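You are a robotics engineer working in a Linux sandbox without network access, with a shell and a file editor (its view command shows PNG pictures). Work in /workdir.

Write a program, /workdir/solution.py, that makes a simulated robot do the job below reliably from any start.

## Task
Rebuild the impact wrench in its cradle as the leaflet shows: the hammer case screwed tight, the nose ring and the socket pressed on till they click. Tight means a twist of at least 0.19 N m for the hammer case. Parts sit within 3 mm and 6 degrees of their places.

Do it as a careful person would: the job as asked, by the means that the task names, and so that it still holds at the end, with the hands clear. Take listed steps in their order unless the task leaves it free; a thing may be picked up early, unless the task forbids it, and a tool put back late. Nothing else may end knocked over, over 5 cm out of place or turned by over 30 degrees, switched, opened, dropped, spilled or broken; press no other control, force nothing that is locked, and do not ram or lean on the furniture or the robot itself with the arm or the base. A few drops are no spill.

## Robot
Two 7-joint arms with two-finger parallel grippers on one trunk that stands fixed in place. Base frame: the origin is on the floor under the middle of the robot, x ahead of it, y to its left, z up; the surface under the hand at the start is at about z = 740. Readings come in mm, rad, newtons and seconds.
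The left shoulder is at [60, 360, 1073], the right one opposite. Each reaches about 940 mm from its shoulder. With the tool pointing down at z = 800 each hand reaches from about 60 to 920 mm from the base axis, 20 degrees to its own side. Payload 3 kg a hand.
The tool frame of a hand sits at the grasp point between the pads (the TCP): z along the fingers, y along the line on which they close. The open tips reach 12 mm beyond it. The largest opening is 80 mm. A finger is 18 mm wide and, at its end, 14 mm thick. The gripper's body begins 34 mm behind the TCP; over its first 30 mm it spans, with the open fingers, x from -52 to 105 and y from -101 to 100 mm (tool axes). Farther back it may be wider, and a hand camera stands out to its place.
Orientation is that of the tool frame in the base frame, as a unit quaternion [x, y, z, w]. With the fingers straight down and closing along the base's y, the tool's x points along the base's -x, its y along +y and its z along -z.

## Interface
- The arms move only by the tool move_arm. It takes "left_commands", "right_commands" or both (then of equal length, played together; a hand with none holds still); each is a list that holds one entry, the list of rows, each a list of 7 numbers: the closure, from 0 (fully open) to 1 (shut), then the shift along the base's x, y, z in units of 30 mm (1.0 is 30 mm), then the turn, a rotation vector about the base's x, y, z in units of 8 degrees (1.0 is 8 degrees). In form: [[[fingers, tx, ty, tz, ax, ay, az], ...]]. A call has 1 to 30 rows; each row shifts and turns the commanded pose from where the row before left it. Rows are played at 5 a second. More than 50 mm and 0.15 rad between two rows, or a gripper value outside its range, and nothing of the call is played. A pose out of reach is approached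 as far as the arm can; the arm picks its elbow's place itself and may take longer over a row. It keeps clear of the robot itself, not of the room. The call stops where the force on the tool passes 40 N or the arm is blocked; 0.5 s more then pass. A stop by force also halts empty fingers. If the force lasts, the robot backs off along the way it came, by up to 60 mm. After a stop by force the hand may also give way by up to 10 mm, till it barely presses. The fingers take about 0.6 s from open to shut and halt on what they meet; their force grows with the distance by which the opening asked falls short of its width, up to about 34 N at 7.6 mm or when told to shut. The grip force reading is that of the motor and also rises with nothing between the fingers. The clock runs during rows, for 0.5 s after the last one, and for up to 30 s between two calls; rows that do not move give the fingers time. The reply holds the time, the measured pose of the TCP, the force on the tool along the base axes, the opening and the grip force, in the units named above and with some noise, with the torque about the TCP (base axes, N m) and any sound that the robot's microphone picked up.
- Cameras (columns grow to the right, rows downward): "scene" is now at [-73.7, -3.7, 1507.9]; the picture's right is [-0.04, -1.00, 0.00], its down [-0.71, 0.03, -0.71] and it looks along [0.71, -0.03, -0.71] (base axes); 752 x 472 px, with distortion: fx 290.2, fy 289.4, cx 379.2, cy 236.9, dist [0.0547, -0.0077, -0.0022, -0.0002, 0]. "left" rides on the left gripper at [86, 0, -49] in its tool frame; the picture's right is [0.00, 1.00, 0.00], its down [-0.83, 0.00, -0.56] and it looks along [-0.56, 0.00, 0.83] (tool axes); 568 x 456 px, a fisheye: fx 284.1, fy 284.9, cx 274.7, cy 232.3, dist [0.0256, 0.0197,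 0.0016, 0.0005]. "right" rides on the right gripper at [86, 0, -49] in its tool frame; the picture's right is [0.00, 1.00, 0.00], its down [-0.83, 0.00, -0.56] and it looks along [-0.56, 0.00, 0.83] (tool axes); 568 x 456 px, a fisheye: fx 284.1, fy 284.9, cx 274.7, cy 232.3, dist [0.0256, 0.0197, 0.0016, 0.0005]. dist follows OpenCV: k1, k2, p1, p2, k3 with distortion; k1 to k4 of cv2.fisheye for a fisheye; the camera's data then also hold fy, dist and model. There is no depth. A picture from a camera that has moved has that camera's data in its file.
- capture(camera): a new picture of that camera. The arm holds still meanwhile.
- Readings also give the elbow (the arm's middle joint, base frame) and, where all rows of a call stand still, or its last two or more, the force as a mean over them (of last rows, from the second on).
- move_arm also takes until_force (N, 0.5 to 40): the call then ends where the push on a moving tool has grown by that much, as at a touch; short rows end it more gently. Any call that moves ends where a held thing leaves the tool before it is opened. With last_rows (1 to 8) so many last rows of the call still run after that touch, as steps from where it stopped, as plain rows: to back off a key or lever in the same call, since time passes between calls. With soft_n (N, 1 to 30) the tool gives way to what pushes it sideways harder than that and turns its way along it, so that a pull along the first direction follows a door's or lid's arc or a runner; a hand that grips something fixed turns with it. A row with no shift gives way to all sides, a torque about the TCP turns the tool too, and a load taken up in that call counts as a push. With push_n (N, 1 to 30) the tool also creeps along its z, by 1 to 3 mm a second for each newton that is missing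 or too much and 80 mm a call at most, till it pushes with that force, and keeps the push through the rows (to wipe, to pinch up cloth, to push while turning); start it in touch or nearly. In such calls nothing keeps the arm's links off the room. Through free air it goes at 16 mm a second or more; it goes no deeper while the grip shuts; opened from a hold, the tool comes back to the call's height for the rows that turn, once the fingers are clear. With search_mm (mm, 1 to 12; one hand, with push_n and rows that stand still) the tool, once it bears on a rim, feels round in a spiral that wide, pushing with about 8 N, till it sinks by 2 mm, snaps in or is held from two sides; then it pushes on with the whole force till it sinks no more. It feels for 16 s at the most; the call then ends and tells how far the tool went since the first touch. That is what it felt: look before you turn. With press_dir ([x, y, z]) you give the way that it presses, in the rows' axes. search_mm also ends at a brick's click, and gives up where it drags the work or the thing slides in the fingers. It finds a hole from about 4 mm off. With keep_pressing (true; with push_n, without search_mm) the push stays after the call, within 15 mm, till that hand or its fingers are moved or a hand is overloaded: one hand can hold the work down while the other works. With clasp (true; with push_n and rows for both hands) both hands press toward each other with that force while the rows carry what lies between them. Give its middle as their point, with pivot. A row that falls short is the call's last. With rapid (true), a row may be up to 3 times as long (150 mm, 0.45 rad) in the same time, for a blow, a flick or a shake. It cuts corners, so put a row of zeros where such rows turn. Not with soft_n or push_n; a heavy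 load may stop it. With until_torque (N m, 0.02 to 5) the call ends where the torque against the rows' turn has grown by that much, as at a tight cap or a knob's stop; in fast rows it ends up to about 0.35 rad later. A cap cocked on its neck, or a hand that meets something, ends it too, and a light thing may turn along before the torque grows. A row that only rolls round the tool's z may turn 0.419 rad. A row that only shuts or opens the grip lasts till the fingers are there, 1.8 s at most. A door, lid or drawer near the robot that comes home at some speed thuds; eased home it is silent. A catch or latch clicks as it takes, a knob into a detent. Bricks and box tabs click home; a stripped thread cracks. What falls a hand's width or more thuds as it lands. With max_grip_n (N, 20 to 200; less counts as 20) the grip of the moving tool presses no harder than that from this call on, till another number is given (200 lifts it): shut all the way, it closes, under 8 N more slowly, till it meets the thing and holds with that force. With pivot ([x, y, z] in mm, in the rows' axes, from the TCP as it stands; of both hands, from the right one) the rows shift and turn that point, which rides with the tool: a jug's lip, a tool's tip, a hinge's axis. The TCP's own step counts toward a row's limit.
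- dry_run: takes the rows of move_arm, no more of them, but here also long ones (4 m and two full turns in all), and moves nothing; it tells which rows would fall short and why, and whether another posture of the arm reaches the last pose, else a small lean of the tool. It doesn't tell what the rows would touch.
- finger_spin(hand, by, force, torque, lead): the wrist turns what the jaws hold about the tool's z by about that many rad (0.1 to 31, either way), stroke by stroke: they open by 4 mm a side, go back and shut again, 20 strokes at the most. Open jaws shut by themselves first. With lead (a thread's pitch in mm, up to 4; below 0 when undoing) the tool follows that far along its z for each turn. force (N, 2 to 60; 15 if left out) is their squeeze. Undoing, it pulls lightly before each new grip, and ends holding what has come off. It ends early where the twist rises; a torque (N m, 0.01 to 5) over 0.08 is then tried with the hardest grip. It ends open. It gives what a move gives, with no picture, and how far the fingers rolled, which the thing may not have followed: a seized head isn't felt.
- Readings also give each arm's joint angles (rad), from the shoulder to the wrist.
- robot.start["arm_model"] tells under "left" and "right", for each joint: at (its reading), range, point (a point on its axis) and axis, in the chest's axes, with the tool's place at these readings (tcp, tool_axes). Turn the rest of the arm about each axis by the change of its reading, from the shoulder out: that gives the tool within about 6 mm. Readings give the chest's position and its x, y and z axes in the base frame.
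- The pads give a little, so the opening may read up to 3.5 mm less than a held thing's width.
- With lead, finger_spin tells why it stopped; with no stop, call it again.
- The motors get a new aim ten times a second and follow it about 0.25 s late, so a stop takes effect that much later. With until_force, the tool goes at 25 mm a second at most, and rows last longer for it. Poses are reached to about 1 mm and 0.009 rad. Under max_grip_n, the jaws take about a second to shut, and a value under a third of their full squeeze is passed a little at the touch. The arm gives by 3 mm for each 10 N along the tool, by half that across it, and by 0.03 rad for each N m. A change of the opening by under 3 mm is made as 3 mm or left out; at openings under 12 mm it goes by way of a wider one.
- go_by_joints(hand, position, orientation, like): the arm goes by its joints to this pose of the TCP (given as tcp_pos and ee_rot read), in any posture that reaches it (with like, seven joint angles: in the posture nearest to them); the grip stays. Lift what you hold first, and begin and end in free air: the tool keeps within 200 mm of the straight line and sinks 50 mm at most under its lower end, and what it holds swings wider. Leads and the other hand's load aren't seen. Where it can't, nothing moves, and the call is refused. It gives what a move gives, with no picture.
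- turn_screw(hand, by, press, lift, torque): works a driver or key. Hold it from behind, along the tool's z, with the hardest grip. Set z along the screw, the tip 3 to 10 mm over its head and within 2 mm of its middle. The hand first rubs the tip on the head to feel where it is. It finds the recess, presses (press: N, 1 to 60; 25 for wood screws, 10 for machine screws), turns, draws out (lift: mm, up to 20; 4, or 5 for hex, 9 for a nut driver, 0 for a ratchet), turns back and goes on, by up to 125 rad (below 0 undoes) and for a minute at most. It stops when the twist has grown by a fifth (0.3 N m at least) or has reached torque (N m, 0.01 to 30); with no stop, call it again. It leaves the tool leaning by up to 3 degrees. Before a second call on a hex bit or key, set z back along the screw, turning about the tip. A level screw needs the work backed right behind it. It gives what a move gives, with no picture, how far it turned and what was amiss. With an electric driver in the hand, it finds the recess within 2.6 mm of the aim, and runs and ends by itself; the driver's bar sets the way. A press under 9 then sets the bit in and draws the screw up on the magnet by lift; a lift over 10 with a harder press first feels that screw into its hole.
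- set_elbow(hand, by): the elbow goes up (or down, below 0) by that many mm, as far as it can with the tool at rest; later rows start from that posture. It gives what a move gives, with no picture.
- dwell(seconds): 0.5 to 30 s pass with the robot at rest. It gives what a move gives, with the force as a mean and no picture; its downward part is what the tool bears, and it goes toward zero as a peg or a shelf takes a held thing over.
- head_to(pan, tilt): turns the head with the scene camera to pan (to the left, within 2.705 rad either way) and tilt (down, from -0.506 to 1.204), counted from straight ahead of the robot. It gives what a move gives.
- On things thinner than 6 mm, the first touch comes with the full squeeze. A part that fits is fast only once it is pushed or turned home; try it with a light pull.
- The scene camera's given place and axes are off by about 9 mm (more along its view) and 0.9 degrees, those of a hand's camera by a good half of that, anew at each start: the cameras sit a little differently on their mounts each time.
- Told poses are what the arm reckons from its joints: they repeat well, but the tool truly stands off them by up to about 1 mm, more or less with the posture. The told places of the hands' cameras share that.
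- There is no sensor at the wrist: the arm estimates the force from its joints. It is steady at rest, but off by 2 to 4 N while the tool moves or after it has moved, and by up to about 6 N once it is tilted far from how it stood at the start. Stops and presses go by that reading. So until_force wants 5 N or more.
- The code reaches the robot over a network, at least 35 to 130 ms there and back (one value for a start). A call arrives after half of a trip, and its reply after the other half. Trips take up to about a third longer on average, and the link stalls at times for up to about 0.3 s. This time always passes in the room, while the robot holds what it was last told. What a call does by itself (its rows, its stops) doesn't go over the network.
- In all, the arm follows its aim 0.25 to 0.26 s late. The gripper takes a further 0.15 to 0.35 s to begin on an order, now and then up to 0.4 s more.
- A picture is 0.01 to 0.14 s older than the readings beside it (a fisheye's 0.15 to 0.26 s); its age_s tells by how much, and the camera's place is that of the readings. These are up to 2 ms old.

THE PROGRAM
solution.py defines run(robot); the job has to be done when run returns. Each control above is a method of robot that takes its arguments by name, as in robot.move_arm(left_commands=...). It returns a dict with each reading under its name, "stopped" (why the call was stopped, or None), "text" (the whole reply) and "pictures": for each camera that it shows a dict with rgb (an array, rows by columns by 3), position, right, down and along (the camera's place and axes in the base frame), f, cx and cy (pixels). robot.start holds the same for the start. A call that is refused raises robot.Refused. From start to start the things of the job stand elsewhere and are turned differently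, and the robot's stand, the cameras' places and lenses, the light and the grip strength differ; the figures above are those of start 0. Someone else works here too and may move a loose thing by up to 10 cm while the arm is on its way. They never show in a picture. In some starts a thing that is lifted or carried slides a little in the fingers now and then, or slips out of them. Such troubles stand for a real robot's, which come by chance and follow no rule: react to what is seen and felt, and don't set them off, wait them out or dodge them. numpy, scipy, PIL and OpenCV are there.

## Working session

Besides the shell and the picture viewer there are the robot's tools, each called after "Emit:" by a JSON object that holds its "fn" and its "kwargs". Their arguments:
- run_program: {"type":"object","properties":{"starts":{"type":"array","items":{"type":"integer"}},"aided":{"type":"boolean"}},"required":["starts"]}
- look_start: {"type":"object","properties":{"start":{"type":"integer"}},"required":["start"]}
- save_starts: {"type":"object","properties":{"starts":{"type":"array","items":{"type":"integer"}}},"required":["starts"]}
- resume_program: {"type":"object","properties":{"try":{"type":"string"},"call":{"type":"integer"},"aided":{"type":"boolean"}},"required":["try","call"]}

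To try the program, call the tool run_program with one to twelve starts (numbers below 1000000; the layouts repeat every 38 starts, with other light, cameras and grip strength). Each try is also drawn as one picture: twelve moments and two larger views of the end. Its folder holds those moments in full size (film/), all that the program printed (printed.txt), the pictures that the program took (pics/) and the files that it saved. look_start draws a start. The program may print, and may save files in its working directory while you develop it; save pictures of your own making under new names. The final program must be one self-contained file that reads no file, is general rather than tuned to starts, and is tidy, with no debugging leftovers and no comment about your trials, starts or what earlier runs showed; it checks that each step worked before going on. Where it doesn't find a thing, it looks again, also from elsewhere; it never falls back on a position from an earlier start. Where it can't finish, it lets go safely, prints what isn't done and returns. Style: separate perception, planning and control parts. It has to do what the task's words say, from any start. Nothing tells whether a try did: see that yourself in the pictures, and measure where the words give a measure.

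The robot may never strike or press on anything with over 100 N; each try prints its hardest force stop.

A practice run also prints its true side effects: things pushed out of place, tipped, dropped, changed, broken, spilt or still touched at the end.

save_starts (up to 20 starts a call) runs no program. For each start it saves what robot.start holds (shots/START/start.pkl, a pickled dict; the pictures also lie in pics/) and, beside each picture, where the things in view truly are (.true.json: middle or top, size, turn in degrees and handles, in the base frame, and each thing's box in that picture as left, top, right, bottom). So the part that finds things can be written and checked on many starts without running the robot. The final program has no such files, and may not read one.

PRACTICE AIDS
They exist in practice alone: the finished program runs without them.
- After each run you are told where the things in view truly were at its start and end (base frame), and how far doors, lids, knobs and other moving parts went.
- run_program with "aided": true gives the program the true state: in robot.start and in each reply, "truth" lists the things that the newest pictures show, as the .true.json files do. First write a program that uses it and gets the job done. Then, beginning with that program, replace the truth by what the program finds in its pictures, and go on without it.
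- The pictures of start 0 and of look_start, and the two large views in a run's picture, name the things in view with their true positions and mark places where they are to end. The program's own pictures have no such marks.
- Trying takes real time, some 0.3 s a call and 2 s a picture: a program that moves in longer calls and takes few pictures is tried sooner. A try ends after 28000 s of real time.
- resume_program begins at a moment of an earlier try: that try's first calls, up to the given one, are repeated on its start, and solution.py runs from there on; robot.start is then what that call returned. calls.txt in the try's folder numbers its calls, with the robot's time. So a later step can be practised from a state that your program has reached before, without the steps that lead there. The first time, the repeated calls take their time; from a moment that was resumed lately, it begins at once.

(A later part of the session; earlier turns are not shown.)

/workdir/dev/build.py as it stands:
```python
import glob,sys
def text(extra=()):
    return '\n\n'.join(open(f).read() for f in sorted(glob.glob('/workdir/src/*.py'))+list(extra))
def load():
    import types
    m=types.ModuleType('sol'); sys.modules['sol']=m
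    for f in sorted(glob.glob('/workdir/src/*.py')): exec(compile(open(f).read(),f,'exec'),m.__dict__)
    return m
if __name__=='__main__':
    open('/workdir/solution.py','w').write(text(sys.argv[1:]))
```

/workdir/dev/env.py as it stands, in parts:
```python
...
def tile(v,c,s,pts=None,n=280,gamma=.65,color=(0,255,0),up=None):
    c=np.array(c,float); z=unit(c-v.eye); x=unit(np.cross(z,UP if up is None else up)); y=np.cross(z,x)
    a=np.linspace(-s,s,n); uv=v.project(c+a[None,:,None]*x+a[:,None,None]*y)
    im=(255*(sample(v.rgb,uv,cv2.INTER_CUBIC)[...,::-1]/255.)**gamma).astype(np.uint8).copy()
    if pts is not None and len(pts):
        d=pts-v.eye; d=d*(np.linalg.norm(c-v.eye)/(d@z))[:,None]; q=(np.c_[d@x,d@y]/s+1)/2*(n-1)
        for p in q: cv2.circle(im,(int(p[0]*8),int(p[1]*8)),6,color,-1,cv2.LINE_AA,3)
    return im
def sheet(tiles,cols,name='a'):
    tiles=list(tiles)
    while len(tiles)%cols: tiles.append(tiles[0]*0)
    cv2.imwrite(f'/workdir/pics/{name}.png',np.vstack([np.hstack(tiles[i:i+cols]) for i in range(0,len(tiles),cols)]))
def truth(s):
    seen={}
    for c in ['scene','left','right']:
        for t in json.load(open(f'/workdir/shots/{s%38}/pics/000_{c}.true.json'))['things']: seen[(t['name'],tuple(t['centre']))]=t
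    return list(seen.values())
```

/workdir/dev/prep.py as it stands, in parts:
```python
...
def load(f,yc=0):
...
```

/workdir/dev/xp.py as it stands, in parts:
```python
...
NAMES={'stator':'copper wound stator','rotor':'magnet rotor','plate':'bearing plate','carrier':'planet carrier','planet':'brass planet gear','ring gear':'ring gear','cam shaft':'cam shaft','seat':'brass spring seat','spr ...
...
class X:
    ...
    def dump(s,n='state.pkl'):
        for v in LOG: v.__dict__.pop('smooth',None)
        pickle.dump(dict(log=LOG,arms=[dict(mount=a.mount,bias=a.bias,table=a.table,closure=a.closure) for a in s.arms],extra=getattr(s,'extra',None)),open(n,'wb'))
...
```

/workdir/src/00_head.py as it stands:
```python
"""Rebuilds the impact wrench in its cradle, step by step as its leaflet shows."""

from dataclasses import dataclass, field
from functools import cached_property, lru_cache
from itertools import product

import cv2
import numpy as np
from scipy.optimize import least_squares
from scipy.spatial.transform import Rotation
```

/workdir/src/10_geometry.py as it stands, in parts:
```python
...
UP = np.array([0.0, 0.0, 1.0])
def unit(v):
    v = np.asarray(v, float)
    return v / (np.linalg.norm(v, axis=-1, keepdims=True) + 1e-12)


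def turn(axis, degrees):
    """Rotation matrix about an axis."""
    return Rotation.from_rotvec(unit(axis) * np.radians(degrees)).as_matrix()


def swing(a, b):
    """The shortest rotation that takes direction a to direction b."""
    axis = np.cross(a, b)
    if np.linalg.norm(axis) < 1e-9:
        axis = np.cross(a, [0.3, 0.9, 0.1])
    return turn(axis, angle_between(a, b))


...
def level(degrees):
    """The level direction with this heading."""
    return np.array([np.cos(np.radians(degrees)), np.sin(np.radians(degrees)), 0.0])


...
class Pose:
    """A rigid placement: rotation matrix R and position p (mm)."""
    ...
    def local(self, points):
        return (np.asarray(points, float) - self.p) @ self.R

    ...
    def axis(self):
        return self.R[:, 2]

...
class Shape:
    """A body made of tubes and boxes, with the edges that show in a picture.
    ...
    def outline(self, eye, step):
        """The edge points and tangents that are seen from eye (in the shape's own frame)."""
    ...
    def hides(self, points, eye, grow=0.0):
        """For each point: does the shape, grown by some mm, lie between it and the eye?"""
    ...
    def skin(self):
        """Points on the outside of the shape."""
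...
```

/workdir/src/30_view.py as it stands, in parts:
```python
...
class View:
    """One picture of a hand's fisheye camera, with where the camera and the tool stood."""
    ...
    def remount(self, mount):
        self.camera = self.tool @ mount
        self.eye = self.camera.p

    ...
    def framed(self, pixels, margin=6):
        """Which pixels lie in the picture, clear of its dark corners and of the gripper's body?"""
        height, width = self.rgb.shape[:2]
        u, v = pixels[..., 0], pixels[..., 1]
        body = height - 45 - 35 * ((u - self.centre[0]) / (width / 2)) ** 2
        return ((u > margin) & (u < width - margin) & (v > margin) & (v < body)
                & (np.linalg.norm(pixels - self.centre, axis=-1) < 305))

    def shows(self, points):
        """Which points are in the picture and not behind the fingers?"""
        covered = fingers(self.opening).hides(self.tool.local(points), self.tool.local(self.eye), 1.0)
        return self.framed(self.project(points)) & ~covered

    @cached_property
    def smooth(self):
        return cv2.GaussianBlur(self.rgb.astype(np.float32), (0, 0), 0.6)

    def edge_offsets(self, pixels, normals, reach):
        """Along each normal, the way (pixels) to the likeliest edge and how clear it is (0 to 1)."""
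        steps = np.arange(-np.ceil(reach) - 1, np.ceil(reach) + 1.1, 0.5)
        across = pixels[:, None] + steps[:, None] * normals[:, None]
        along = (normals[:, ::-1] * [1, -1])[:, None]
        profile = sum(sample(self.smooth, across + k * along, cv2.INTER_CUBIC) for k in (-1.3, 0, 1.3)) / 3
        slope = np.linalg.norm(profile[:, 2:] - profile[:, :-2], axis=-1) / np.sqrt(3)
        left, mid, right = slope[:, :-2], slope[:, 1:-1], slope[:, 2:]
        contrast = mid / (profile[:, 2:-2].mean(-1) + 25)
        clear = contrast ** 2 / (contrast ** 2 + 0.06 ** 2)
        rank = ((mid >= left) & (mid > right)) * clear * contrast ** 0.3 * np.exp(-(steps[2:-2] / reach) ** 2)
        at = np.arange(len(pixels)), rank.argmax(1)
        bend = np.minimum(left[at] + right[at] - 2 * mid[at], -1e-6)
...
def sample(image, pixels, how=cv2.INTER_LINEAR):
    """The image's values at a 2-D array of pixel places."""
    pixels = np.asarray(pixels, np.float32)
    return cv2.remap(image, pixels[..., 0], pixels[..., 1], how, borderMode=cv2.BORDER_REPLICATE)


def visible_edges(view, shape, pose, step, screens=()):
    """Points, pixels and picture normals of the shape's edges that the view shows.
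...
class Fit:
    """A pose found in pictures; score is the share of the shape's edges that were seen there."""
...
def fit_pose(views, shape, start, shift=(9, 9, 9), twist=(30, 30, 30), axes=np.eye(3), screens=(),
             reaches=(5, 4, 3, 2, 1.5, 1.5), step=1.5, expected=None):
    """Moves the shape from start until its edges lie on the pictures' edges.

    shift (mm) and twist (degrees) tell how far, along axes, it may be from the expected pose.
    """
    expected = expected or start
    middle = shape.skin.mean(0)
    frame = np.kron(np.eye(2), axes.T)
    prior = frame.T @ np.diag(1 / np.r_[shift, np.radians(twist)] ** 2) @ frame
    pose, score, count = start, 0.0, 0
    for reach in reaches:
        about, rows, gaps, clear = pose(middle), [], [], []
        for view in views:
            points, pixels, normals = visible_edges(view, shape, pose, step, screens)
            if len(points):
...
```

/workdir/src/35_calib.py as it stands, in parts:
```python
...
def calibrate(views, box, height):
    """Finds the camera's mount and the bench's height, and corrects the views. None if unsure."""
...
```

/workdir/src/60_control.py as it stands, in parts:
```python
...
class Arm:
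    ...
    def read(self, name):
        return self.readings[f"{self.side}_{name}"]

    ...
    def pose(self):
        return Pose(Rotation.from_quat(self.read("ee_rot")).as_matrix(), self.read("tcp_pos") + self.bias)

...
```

```bash
cd /workdir && cat > dev/sv.py <<'E'
from env import *
from xp import NAMES,pp
LEFT=['stator','rotor','plate','carrier','planet','ring gear','cam shaft']; RIGHT=['seat','spring','hammer','anvil','washer','case','nose ring','socket']
def survey(s):
    f=sorted(glob.glob(f'/workdir/runs/*_start{s}/survey.pkl'))[-1]; D=pickle.load(open(f,'rb')); yc=D['yc']; out={}
    C=pickle.load(open(f+'.cal','rb')) if os.path.exists(f+'.cal') else {}
    for h,box in(('left',(470,950,int(yc)-50,int(yc)+550)),('right',(470,950,int(yc)-550,int(yc)+50))):
        V=[View(dict(d['pic'],rgb=cv2.imdecode(d['pic']['rgb'],1)),d['opening'],NOMINAL_MOUNT) for d in D['views'] if d['cam']==h]
        if h not in C:
            m,z=calibrate(V,box,740); C[h]=(m.R,m.p,z,[(v.tool.R,v.tool.p) for v in V]); pickle.dump(C,open(f+'.cal','wb'))
        R,p,z,T=C[h]
        for v,t in zip(V,T): v.tool=Pose(*t); v.remount(Pose(R,p))
        out[h]=(V,z,box)
    return out,yc
def show(V,shape,pose,n=200,screens=()):
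    c=pose(shape.skin.mean(0)); s=np.linalg.norm(pose(shape.skin)-c,axis=1).max()*1.05+1
    return [tile(v,c,s,visible_edges(v,shape,pose,2.,screens)[0],n=n) for v in V]
E
cat > src/40_search.py <<'E'
# ======================================================================
# Perception: searching for a part
# ======================================================================

class Patch:
    """The edges that a view shows around a point, at 1 pixel a mm, sorted by their direction."""

    DIRECTIONS = 12

    def __init__(self, view, middle, half):
        ahead = unit(middle - view.eye)
        across = unit(np.cross(ahead, view.camera.R[:, 1]))
        self.frame = Pose(np.array([across, np.cross(ahead, across), ahead]).T, view.eye)
        self.depth, self.half = np.linalg.norm(middle - view.eye), half
        u, v = np.meshgrid(*[np.arange(-half, half + 1.0)] * 2)
        points = self.frame(np.dstack([u, v, np.full(u.shape, self.depth)]))
        image = sample(view.smooth, view.project(points), cv2.INTER_CUBIC)
        dx, dy = (cv2.Sobel(image, -1, *order) / 8 for order in ((1, 0), (0, 1)))
        xx, xy, yy = (dx * dx).mean(-1), (dx * dy).mean(-1), (dy * dy).mean(-1)
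        angle = 0.5 * np.arctan2(2 * xy, xx - yy)
        slope = np.sqrt(xx + yy)
        step, grid = np.dstack([np.cos(angle), np.sin(angle)]), np.dstack([u, v]) + half
        crest = (slope >= sample(slope, grid + step)) & (slope >= sample(slope, grid - step))
        contrast = slope / (image.mean(-1) + 25)
        clear = crest * view.shows(points[::4, ::4].reshape(-1, 3)).reshape(u[::4, ::4].shape).repeat(4, 0).repeat(4, 1)[
            :len(u), :len(u)] * contrast / (contrast + 0.05)
        layers = []
        for k in range(self.DIRECTIONS):
            layer = (255 * clear * np.cos(angle - k * np.pi / self.DIRECTIONS) ** 12).astype(np.uint8)
            layers.append(cv2.GaussianBlur(cv2.dilate(layer, np.ones((3, 3), np.uint8)), (0, 0), 1.1))
        self.layers = np.array(layers)

    def project(self, points):
        q = self.frame.local(points)
        return q[..., :2] * self.depth / q[..., 2:] + self.half

    def votes(self, points, tangents, span):
        """How well each set of edge points meets edges, for shifts of -span to span pixels in twos."""
        pixels = self.project(points)
        along = self.project(points + tangents) - pixels
        layer = np.rint(np.arctan2(along[..., 0], -along[..., 1]) * self.DIRECTIONS / np.pi).astype(int) % self.DIRECTIONS
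        windows = sliding_window_view(self.layers, (2 * span + 1,) * 2, (1, 2))[..., ::2, ::2]
        corner = np.clip(np.rint(pixels).astype(int) - span, 0, windows.shape[1] - 1)
        return windows[layer, corner[..., 1], corner[..., 0]].sum(1, dtype=np.uint16) / (255.0 * points.shape[1])


@lru_cache(maxsize=None)
def aspects(shape, count=56):
    """The shape's round edges, from its middle, as seen from 0, 5, ... 180 degrees off its axis."""
    round_only = Shape(shape.tubes[~shape.tubes[:, 4:].any(1)], rims=shape.rims[~shape.rims[:, 2:].any(1)],
                       walls=shape.walls[~shape.walls[:, 4:].any(1)])
    table = []
    for slant in np.radians(np.arange(0, 181, 5)):
        sight = np.array([np.sin(slant), 0, np.cos(slant)])
        points, tangents = round_only.outline(shape.middle + 280 * sight, 0.5)
        seen_length = np.cumsum(np.linalg.norm(np.cross(tangents, sight), axis=1))
        chosen = np.searchsorted(seen_length, (np.arange(count) + 0.5) / count * seen_length[-1])
        table.append((points[chosen] - shape.middle, tangents[chosen]))
    return np.array(table)


def spread_axes(tilts, spacing):
    """Directions with these tilts from upright, about spacing degrees apart."""
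    axes = []
    for tilt in np.radians(tilts):
        for way in np.linspace(0, 360, max(1, round(360 * np.sin(tilt) / spacing)), endpoint=False):
            axes.append(np.cos(tilt) * UP + np.sin(tilt) * level(way))
    return np.array(axes)


def rough_poses(views, shape, around, axes, lows, reach=12, count=2):
    """The likeliest poses with one of the axes, within reach (mm) of around and with
    the lowest point at one of the heights in lows."""
    drops = -((shape.skin - shape.middle) @ np.array([swing(UP, a)[2] for a in axes]).T).min(0)
    middles = np.c_[np.tile(around[:2], (len(axes), 1)), np.mean(lows) + drops]
    steps = np.arange(-reach, reach + 0.1, 1.5)
    shifts = np.array(list(product(steps, steps, lows - np.mean(lows))))
    span = 2 * int(0.6 * reach + 0.2 * np.ptp(lows) + 1)
    total = np.zeros((len(axes), len(shifts)), np.float32)
    for view in views:
        patch = Patch(view, middles.mean(0), int(shape.radius * 1.1) + span + 6)
        sight = unit(view.eye - middles)
        cosine = np.sum(sight * axes, 1)
        side = unit(np.cross(axes, sight))
        frames = np.stack([np.cross(side, axes), side, axes], 1)
        edges = aspects(shape)[np.rint(np.degrees(np.arccos(cosine)) / 5).astype(int)]
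        votes = patch.votes(edges[:, 0] @ frames + middles[:, None], edges[:, 1] @ frames, span)
        cell = np.clip(np.rint((patch.project(middles.mean(0) + shifts) - patch.half + span) / 2), 0, span).astype(int)
        total += votes[:, cell[:, 1], cell[:, 0]]
    best, found = total.max(1) / len(views), []
    for _ in range(count):
        k = best.argmax()
        R = swing(UP, axes[k])
        found.append(Fit(Pose(R, middles[k] + shifts[total[k].argmax()] - R @ shape.middle), float(best[k])))
        best[axes @ axes[k] > 0.9] = 0
    return [fit for fit in found if fit.score > 0]
E
python3 - <<'E'
import re
p='/workdir/src/00_head.py'; s=open(p).read()
s=s.replace("import numpy as np\n","import numpy as np\nfrom numpy.lib.stride_tricks import sliding_window_view\n"); open(p,'w').write(s)
p='/workdir/src/10_geometry.py'; s=open(p).read()
s+='''
    @cached_property
    def middle(self):
        return (self.skin.min(0) + self.skin.max(0)) / 2 * UP

    @cached_property
    def radius(self):
        return float(np.linalg.norm(self.skin - self.middle, axis=1).max())
'''
open(p,'w').write(s)
p='/workdir/src/30_view.py'; s=open(p).read()
s=s.replace("middle = shape.skin.mean(0)","middle = shape.middle"); open(p,'w').write(s)
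E
cat > dev/t15.py <<'E'
from sv import *
PER={'carrier':120,'cam shaft':120,'hammer':180,'anvil':180}
res={}
for s in map(int,sys.argv[1:]):
    D,yc=survey(s); T=truth(s); t0=time.time(); o=[]
    for h,names in(('left',LEFT),('right',RIGHT[:-1])):
        V,z,box=D[h]
        for n in names:
            for t in T:
                if t['name']!=NAMES[n]: continue
                sh=SHAPES[n]; c=np.array(t['centre'],float)
                W=sorted([v for v in V if v.shows(c+np.array([[0,0,0],[15,0,0],[-15,0,0],[0,15,0],[0,-15,0]])).all()],key=lambda v:np.linalg.norm(v.eye-c))[:5]
                tall=n in('rotor','spring','anvil','case','socket','cam shaft','stator')
                sp=np.clip(260/sh.radius,7,12)
                axes=spread_axes([0,8,15,22,29]+([80,90,100] if tall else []),sp)
                F=rough_poses(W,sh,c+[5,-4,0],axes,z+np.arange(0,19,1.5))
                G=[fit_pose(W,sh,Pose(f.pose.R@turn(UP,y),f.pose.p),shift=(3,3,3),twist=(8,8,8),reaches=(3,2,1.5,1.5),step=2.5) for f in F for y in np.arange(0,PER.get(n,1),30)]
                g=max(G,key=lambda f:f.score)
                e=g.pose(sh.middle)-c
                o.append(f"{n[:6]} {F[0].score:.2f}/{g.score:.2f}"+(f" !!{e.round()} t{g.pose.tilt:.0f}/{t['tilt']}" if np.linalg.norm(e)>3 or abs(g.pose.tilt-t['tilt'])>4 else ''))
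                res.setdefault(s,[]).append((n,h,g.pose.R,g.pose.p))
    print(s,f'{time.time()-t0:.1f}s',' | '.join(o))
pickle.dump(res,open('/workdir/dev/gt.pkl','wb'))
E
python3 dev/t15.py 0 2 3 4 5 6 7 8
```

```text
0 2.2s stator 0.49/0.54 | rotor 0.51/0.54 | plate 0.42/0.36 | carrie 0.50/0.58 | planet 0.48/0.56 | planet 0.45/0.55 | planet 0.47/0.58 | ring g 0.45/0.54 | cam sh 0.44/0.58 | seat 0.55/0.51 | spring 0.60/0.68 | hammer 0.56/0.66 | anvil 0.38/0.44 | washer 0.65/0.74 | case 0.46/0.53 | nose r 0.66/0.76
2 2.2s stator 0.54/0.64 | rotor 0.42/0.45 | plate 0.54/0.51 | carrie 0.56/0.54 | planet 0.47/0.54 | planet 0.47/0.53 | planet 0.48/0.54 | ring g 0.43/0.46 | cam sh 0.51/0.64 | seat 0.60/0.59 | spring 0.61/0.74 | hammer 0.61/0.64 | anvil 0.29/0.30 !![11.  4.  9.] t102/94 | washer 0.65/0.73 | case 0.42/0.56 | nose r 0.68/0.76
3 2.1s stator 0.54/0.67 | rotor 0.56/0.63 | plate 0.60/0.63 | carrie 0.54/0.57 | planet 0.49/0.61 | planet 0.49/0.62 | planet 0.49/0.62 | ring g 0.60/0.76 | cam sh 0.51/0.70 | seat 0.53/0.45 | spring 0.48/0.47 | hammer 0.46/0.52 | anvil 0.35/0.43 | washer 0.59/0.72 | case 0.27/0.22 !![0. 2. 4.] t89/82 | nose r 0.64/0.74
4 2.2s stator 0.64/0.74 | rotor 0.49/0.62 | plate 0.58/0.61 | carrie 0.54/0.54 !![ 1.  0. -0.] t12/18 | planet 0.52/0.59 | planet 0.51/0.62 | planet 0.51/0.65 | ring g 0.62/0.70 | cam sh 0.55/0.71 | seat 0.56/0.47 | spring 0.48/0.51 | hammer 0.60/0.59 | anvil 0.42/0.53 | washer 0.62/0.75 | case 0.41/0.45 | nose r 0.65/0.76
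5 2.2s stator 0.46/0.53 | rotor 0.50/0.55 | plate 0.43/0.40 | carrie 0.44/0.55 | planet 0.46/0.54 | planet 0.46/0.55 | planet 0.48/0.55 | ring g 0.47/0.59 | cam sh 0.37/0.54 | seat 0.60/0.56 | spring 0.47/0.54 | hammer 0.50/0.61 | anvil 0.28/0.29 !![ -5. -10.   8.] t82/94 | washer 0.64/0.78 | case 0.52/0.58 | nose r 0.68/0.77
6 2.2s stator 0.63/0.66 | rotor 0.52/0.48 | plate 0.46/0.46 | carrie 0.62/0.53 | planet 0.47/0.55 | planet 0.48/0.55 | planet 0.47/0.52 | ring g 0.50/0.49 | cam sh 0.42/0.51 | seat 0.61/0.59 | spring 0.61/0.67 | hammer 0.55/0.67 | anvil 0.41/0.56 | washer 0.63/0.78 | case 0.41/0.47 | nose r 0.68/0.77
7 2.2s stator 0.55/0.64 | rotor 0.43/0.56 | plate 0.55/0.61 | carrie 0.64/0.58 | planet 0.47/0.58 | planet 0.49/0.63 | planet 0.49/0.63 | ring g 0.47/0.58 | cam sh 0.50/0.65 | seat 0.59/0.54 | spring 0.58/0.66 | hammer 0.54/0.59 | anvil 0.37/0.49 | washer 0.62/0.73 | case 0.39/0.54 | nose r 0.65/0.75
8 2.3s stator 0.59/0.74 | rotor 0.47/0.58 | plate 0.49/0.56 | carrie 0.58/0.64 | planet 0.50/0.61 | planet 0.52/0.66 | planet 0.53/0.64 | ring g 0.61/0.73 | cam sh 0.57/0.74 | seat 0.59/0.52 | spring 0.60/0.70 | hammer 0.55/0.63 | anvil 0.38/0.53 | washer 0.62/0.76 | case 0.43/0.46 | nose r 0.57/0.69
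```

```bash
cd /workdir && cat > dev/t16.py <<'E'
from sv import *
G=pickle.load(open('/workdir/dev/gt.pkl','rb'))
def tones(rgb):
    l=np.log(rgb+6); return np.stack([l.mean(-1),l[...,0]-l[...,2],l[...,1]-(l[...,0]+l[...,2])/2],-1)
ims=[]
for s in (0,3,5,7):
    D,yc=survey(s)
    for h in D:
        V,z,box=D[h]
        x,y=np.meshgrid(np.arange(480,980,1.5),np.arange(box[2]+30,box[3]-30,1.5),indexing='ij')
        P=np.dstack([x,y,np.full(x.shape,z+13)])
        st=[]
        for v in V:
            ok=(v.shows(P.reshape(-1,3)).reshape(x.shape))&(np.linalg.norm(P-v.eye,axis=-1)<400)
            t=tones(sample(v.smooth,v.project(P))); t[~ok]=np.nan; st.append(t)
        st=np.array(st); med=np.nanmedian(st,0)
        base=np.nanmedian(med.reshape(-1,3),0); print(s,h,base,[np.nanmedian((t-med).reshape(-1,3),0)[0].round(2) for t in st])
        m=np.nan_to_num(med-base)
        ims.append(np.clip(np.dstack([128+m[...,2]*500,128+m[...,1]*150,150+m[...,0]*90]),0,255).astype(np.uint8)[::-1,::-1][:333,:360])
sheet(ims,4)
E
python3 dev/t16.py 2>/dev/null
```

```text
0 left [4.51 0.51 0.04] [np.float32(0.05), np.float32(0.0), np.float32(0.06), np.float32(0.0), np.float32(-0.05), np.float32(-0.01), np.float32(-0.08), np.float32(-0.01), np.float32(0.05), np.float32(0.0)]
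0 right [4.51 0.44 0.04] [np.float32(-0.1), np.float32(0.09), np.float32(0.2), np.float32(0.0), np.float32(-0.02), np.float32(0.0), np.float32(0.0), np.float32(-0.03), np.float32(0.0), np.float32(-0.04)]
3 left [4.54 0.52 0.02] [np.float32(0.07), np.float32(0.0), np.float32(-0.05), np.float32(0.0), np.float32(-0.02), np.float32(-0.04), np.float32(-0.04), np.float32(0.0), np.float32(0.04), np.float32(0.02)]
3 right [4.46 0.2  0.05] [np.float32(-0.14), np.float32(0.09), np.float32(0.17), np.float32(0.0), np.float32(0.05), np.float32(-0.06), np.float32(0.04), np.float32(-0.06), np.float32(-0.02), np.float32(-0.04)]
5 left [4.61 0.49 0.04] [np.float32(0.07), np.float32(0.0), np.float32(0.0), np.float32(-0.0), np.float32(-0.05), np.float32(-0.06), np.float32(0.0), np.float32(0.0), np.float32(0.01), np.float32(0.02)]
5 right [4.56 0.53 0.03] [np.float32(-0.08), np.float32(0.01), np.float32(0.07), np.float32(0.0), np.float32(0.07), np.float32(-0.01), np.float32(-0.03), np.float32(-0.1), np.float32(0.0), np.float32(0.0)]
7 left [4.55 0.44 0.03] [np.float32(0.0), np.float32(0.0), np.float32(-0.02), np.float32(-0.07), np.float32(-0.0), np.float32(0.0), np.float32(-0.0), np.float32(-0.11), np.float32(0.07), np.float32(0.12)]
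7 right [4.55 0.47 0.01] [np.float32(-0.14), np.float32(0.1), np.float32(0.05), np.float32(0.07), np.float32(0.0), np.float32(-0.01), np.float32(0.07), np.float32(-0.13), np.float32(-0.02), np.float32(-0.07)]
```

View /workdir/pics/a.png

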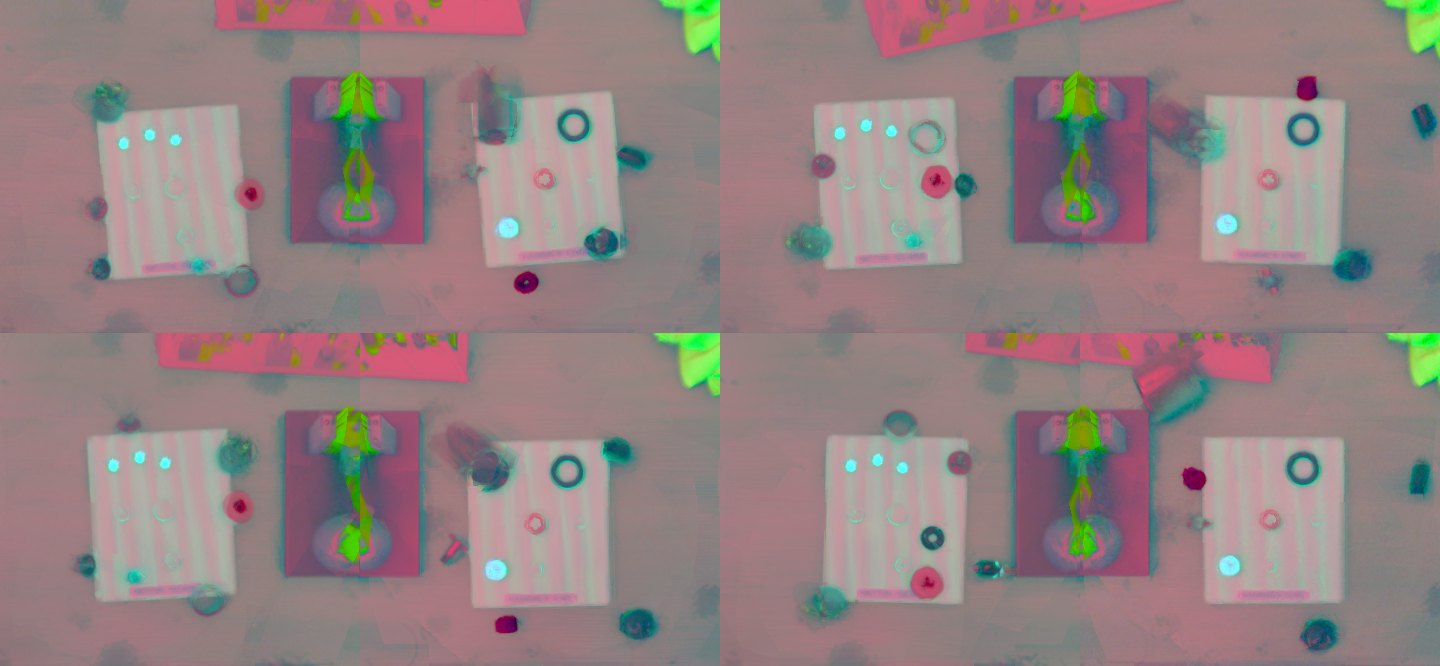

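```bash
cd /workdir && cat > dev/t17.py <<'E'
from sv import *
from scipy.optimize import minimize
for s in (0,2,3,4,5,6,7,8):
    D,yc=survey(s); V=[D[h][0][i] for h in D for i in(6,7,0,5)]; z=D['left'][1]
    u,w=np.meshgrid(np.arange(-150,150,2.),np.arange(5,120,2.))
    def cost(q):
        x0,hd,sl=q; R=turn(UP,hd); P=np.dstack([w*np.cos(np.radians(sl)),u,w*np.sin(np.radians(sl))])@R.T+[x0,yc,z]
        S=[]
        for v in V:
            g=np.log(sample(v.smooth,v.project(P)).mean(-1)+8); g=cv2.GaussianBlur(g,(0,0),1)-cv2.GaussianBlur(g,(0,0),5)
            S.append(g*v.framed(v.project(P)))
        S=np.clip(np.array(S),-.2,.2); return -((S.sum(0)**2).sum()-(S**2).sum())/(S**2).sum()
    best=min(((cost(q),q) for q in product(range(890,1000,8),range(-15,16,5),(30,45,60,72))),key=lambda t:t[0])
    r=minimize(cost,best[1],method='Nelder-Mead'); print(s,round(yc),r.x,r.fun)
E
timeout 550 python3 dev/t17.py 2>/dev/null
```

```text
0 -2 [934.06   0.    58.63] -3.9786622524261475
2 -9 [926.83   0.    57.51] -3.4125587940216064
3 -99 [955.06  12.47  58.89] -3.7139384746551514
4 3 [913.15  -4.72  59.24] -3.031221866607666
5 -12 [916.89  -3.42  59.35] -3.983571767807007
6 0 [940.96  -9.53  59.51] -3.9288511276245117
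7 6 [937.62  -7.16  59.09] -3.0362958908081055
8 -4 [948.95  15.09  59.47] -3.9093239307403564
```

```bash
cd /workdir && cat > dev/t18.py <<'E'
from sv import *
G=pickle.load(open('/workdir/dev/gt.pkl','rb'))
def tones(rgb):
    l=np.log(np.maximum(rgb,0)+6); return np.stack([l.mean(-1),l[...,0]-l[...,2],l[...,1]-(l[...,0]+l[...,2])/2],-1)
out={}
for s in G:
    D,yc=survey(s)
    for h in D:
        V,z,box=D[h]
        x,y=np.meshgrid(np.arange(480,900,6),np.arange(box[2]+130,box[3]-30,6),indexing='ij'); P=np.dstack([x,y,np.full(x.shape,z)])
        T=np.vstack([tones(sample(v.smooth,v.project(P)))[v.shows(P.reshape(-1,3)).reshape(x.shape)] for v in V])
        base=np.median(T[T[:,0]<np.percentile(T[:,0],75)],0)
        out.setdefault('board',[]).append(np.percentile(T[T[:,0]>np.percentile(T[:,0],85)]-base,[15,50,85],axis=0))
        out.setdefault('table',[]).append(np.percentile(T[T[:,0]<np.percentile(T[:,0],75)]-base,[15,50,85],axis=0))
        for n,hh,R,p in G[s]:
            if hh!=h: continue
            sh=SHAPES[n]; pose=Pose(R,p); c=pose(sh.middle); A=[]
            for v in sorted([v for v in V if v.shows(c[None])[0]],key=lambda v:np.linalg.norm(v.eye-c))[:5]:
                zz=unit(c-v.eye); a=unit(np.cross(zz,[1,.1,0])); b=np.cross(zz,a); g=np.linspace(-1.3,1.3,40)*sh.radius
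                Q=(c+zz*sh.radius+g[:,None,None]*a+g[None,:,None]*b).reshape(-1,3)
                Q=Q[sh.hides(pose.local(Q),pose.local(v.eye),-.8)]
                if len(Q): A.append(tones(sample(v.smooth,v.project(Q)[None]))[0]-base)
            out.setdefault(n,[]).append(np.percentile(np.vstack(A),[8,50,92],axis=0))
for n,a in out.items():
    a=np.array(a); print(f'{n:10}',' | '.join(' '.join(f'{a[:,i,k].min():5.2f}..{a[:,i,k].max():5.2f}' for i in range(3)) for k in range(3)))
E
python3 dev/t18.py
```

```text
board       0.30.. 0.45  0.38.. 0.52  0.47.. 0.62 |  0.06.. 0.18  0.19.. 0.24  0.26.. 0.30 |  0.04.. 0.05  0.05.. 0.07  0.07.. 0.09
table      -0.52..-0.20 -0.00.. 0.00  0.11.. 0.22 | -0.21..-0.04  0.00.. 0.00  0.08.. 0.28 | -0.03..-0.01  0.00.. 0.00  0.01.. 0.06
stator     -2.11..-1.51 -1.05..-0.84 -0.52.. 0.01 | -0.33..-0.23  0.02.. 0.25  0.50.. 0.71 | -0.15..-0.09 -0.04..-0.01  0.03.. 0.07
rotor      -1.95..-1.34 -1.26..-0.44 -0.14.. 0.49 | -0.42.. 0.12 -0.21.. 0.54  0.35.. 1.00 | -0.10.. 0.02 -0.06.. 0.15  0.09.. 0.32
plate      -0.32..-0.09  0.06.. 0.57  0.51.. 0.96 | -0.93..-0.71 -0.34..-0.27  0.06.. 0.25 | -0.14..-0.12 -0.04..-0.03 -0.00.. 0.05
carrier    -1.97..-1.45 -1.49..-0.92 -0.73.. 0.04 | -0.37..-0.30 -0.31..-0.18  0.00.. 0.28 | -0.11..-0.08 -0.06..-0.05 -0.00.. 0.04
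planet     -1.09..-0.81 -0.42..-0.22 -0.04.. 0.55 |  0.35.. 0.71  0.78.. 0.93  1.49.. 1.75 |  0.20.. 0.27  0.29.. 0.31  0.45.. 0.52
ring gear  -1.19..-0.83 -0.53..-0.23 -0.29.. 0.80 | -0.41..-0.24 -0.14.. 0.03  0.24.. 0.47 | -0.05..-0.04 -0.03..-0.00  0.04.. 0.09
cam shaft  -0.79..-0.60 -0.44..-0.07 -0.17.. 0.75 | -0.53..-0.27 -0.31..-0.16  0.04.. 0.25 | -0.06..-0.05 -0.04..-0.03 -0.00.. 0.04
seat       -0.66..-0.45 -0.12.. 0.15  0.68.. 0.96 | -0.37.. 0.34  0.76.. 0.81  0.96.. 1.17 |  0.00.. 0.22  0.29.. 0.30  0.34.. 0.39
spring     -1.34..-0.72 -0.68..-0.35 -0.01.. 0.20 | -1.60..-1.45 -1.31..-1.15 -0.96..-0.81 | -0.18..-0.14 -0.11..-0.09 -0.07..-0.03
hammer     -2.24..-1.71 -1.38..-0.92 -0.14.. 0.16 | -0.41..-0.33 -0.28..-0.24  0.04.. 0.49 | -0.11..-0.07 -0.05..-0.03 -0.01.. 0.09
anvil      -1.13..-0.61 -0.61..-0.10 -0.04.. 0.61 | -0.36..-0.27 -0.19.. 0.13  0.00.. 0.38 | -0.06..-0.04 -0.02.. 0.01  0.00.. 0.08
washer      0.38.. 0.59  0.66.. 0.75  0.83.. 0.92 | -0.30..-0.20 -0.23..-0.18 -0.17..-0.10 | -0.02..-0.01 -0.01..-0.00 -0.00.. 0.02
case       -1.05..-0.64 -0.45..-0.28  0.07.. 0.76 | -0.35..-0.27 -0.24..-0.18  0.01.. 0.29 | -0.07..-0.05 -0.04..-0.03 -0.01.. 0.04
nose ring  -1.96..-1.75 -1.10..-0.96 -0.74..-0.58 | -0.27..-0.24 -0.21..-0.15  0.01.. 0.36 | -0.08..-0.04 -0.03..-0.01  0.02.. 0.06
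```

```bash
cd /workdir && grep -h -o '"name": "[a-z ]*board"[^}]*' -r shots/*/pics/*.true.json | head -3; grep -h -o '"name": "[^"]*"' -r shots/*/pics/*.true.json | sort | uniq -c
cat >> src/20_models.py <<'E'
E
cat > dev/t19.py <<'E'
from sv import *
B=Shape(boxes=[((0,0,4.5),(125,105,4.5))],box_edges=False,lines=[((a*125,-105,9),(a*125,105,9)) for a in(-1,1)]+[((-125,a*105,9),(125,a*105,9)) for a in(-1,1)])
ims=[];keep=[]
for s in (0,3,6):
    D,yc=survey(s)
    for h,k in(('left',1),('right',-1)):
        V,z,box=D[h]
        f=max((fit_pose(V,B,Pose(turn(UP,y),(690+dx,yc+260*k+dy,z)),shift=(20,20,.1),twist=(.01,.01,5),reaches=(12,10,6,4,2,1.5),step=8) for y in(-3,3) for dx in(-10,10) for dy in(-10,10)),key=lambda f:f.score)
        print(s,h,pp(f.pose),f.score); keep.append((s,h,f.pose.R,f.pose.p))
        if s==3: continue
        x,y=np.meshgrid(np.arange(135,-135,-.6),np.arange(115,-115,-.6),indexing='ij')
        P=f.pose(np.dstack([x,y,0*x+14])); st=[]
        for v in V:
            t=sample(v.smooth,v.project(P),cv2.INTER_CUBIC); t[~(v.shows(P.reshape(-1,3)).reshape(x.shape)&(np.linalg.norm(P-v.eye,axis=-1)<300))]=np.nan; st.append(t)
        im=np.clip((np.nan_to_num(np.nanmedian(st,0))[...,::-1]-40)*1.35,0,255).astype(np.uint8).copy()
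        for q in range(-100,101,50):
            cv2.line(im,(int((115-q)/.6),0),(int((115-q)/.6),8),(0,0,255)); cv2.line(im,(0,int((135-q)/.6)),(8,int((135-q)/.6)),(0,0,255))
        ims.append(im)
sheet(ims,4); pickle.dump(keep,open('/workdir/dev/boards.pkl','wb'))
E
python3 dev/t19.py 2>/dev/null
```

```text
    120 "name": "bearing plate"
    120 "name": "blue spring"
    360 "name": "brass planet gear"
    120 "name": "brass spring seat"
    120 "name": "cam shaft"
    120 "name": "copper wound stator"
    120 "name": "hammer case"
    120 "name": "impact hammer"
    120 "name": "magnet rotor"
    120 "name": "planet carrier"
    120 "name": "ring gear"
    120 "name": "rubber nose ring"
    120 "name": "white thrust washer"
    120 "name": "winged anvil"
0 left [693.52 256.38 739.16] tilt 0.0@38 yaw 4.1 0.5500890248749274
0 right [ 712.44 -264.85  740.09] tilt 0.0@-43 yaw 4.6 0.6254131682249987
3 left [706.55 168.46 739.46] tilt 0.0@-21 yaw 2.8 0.607549121671053
3 right [ 710.91 -366.32  740.51] tilt 0.0@-95 yaw -1.8 0.6538950303129344
6 left [688.04 258.99 738.37] tilt 0.0@116 yaw -1.6 0.5796901166314241
6 right [ 700.79 -264.47  740.12] tilt 0.0@-18 yaw 0.0 0.5970797046617143
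```

View /workdir/pics/a.png

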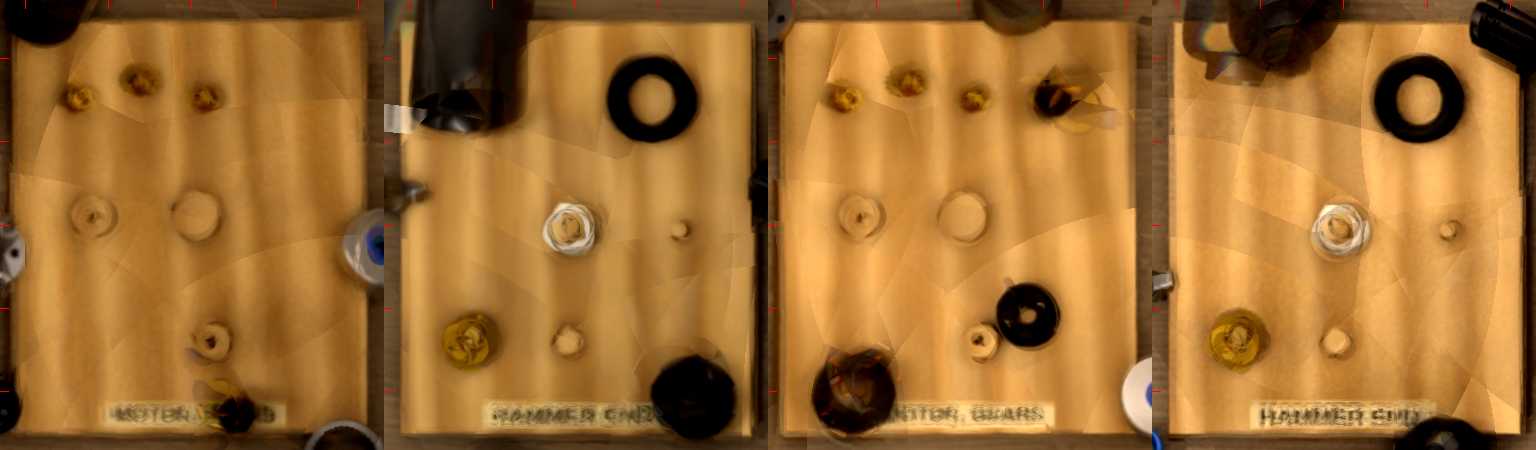

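```bash
cd /workdir && cat > dev/t20.py <<'E'
from sv import *
D,yc=survey(4); z=D['left'][1]
x0,hd,sl=913.15,-4.72,59.24; R=turn(UP,hd)
u,w=np.meshgrid(np.arange(235,-235,-.3),np.arange(300,0,-.3))
P=np.dstack([w*np.cos(np.radians(sl)),u,w*np.sin(np.radians(sl))])@R.T+[x0,yc,z]
best=np.full(u.shape,1e9); im=np.zeros(u.shape+(3,),np.uint8)
for h in D:
    for v in D[h][0]:
        ok=v.shows(P[::4,::4].reshape(-1,3)).reshape(P[::4,::4].shape[:2]).repeat(4,0).repeat(4,1)[:u.shape[0],:u.shape[1]]
        d=np.linalg.norm(P-v.eye,axis=-1)+1e9*~ok; t=sample(v.rgb,v.project(P),cv2.INTER_CUBIC)
        m=d<best; im[m]=t[m]; best[m]=d[m]
cv2.imwrite('/workdir/pics/a.png',im[250:,:,::-1])
K=pickle.load(open('/workdir/dev/boards.pkl','rb'))
for s,h,R,p in K:
    if s==3: continue
    V=survey(s)[0][h][0]; B=Pose(R,p); o=[]
    for x,y,r in ([(5,59,13),(5,59,4.5),(5,-3,15),(-70,-13,11)] if h=='left' else [(-3,-63,5.5),(-70,4,9),(-3,3,7.5),(-70,65,5)]):
        sh=Shape(tubes=[(0,r,-3,0)],rims=[(r,0)])
        W=sorted(V,key=lambda v:np.linalg.norm(v.eye-B((x,y,0))))[:6]
        f=max((fit_pose(W,sh,B@Pose(None,(x,y,zz)),shift=(2,2,2),twist=(.01,.01,.01),reaches=(2,1.5,1.5)) for zz in range(13,32,2)),key=lambda f:f.score)
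        o.append(f'{B.local(f.pose.p).round(1)} r{r} {f.score:.2f}')
    print(s,h,*o)
E
python3 dev/t20.py
```

```text
0 left [ 5.2 60.1 11.7] r13 0.37 [ 5.1 60.1 18. ] r4.5 0.43 [ 5.  -1.8 18.2] r15 0.40 [-69.8 -12.2  17.5] r11 0.48
0 right [ -2.7 -63.3  14.9] r5.5 0.33 [-69.9   5.1  12.7] r9 0.42 [-3.1  3.1 22.1] r7.5 0.64 [-69.7  65.2  21.7] r5 0.53
6 left [ 5.  58.1 14.5] r13 0.31 [ 4.8 60.3 18.2] r4.5 0.43 [ 4.7 -2.2 19. ] r15 0.35 [-70. -12.  17.] r11 0.53
6 right [ -2.8 -63.5  13. ] r5.5 0.43 [-69.7   5.   12.4] r9 0.50 [-3.   3.4 21.4] r7.5 0.75 [-70.2  65.2  21. ] r5 0.57
```

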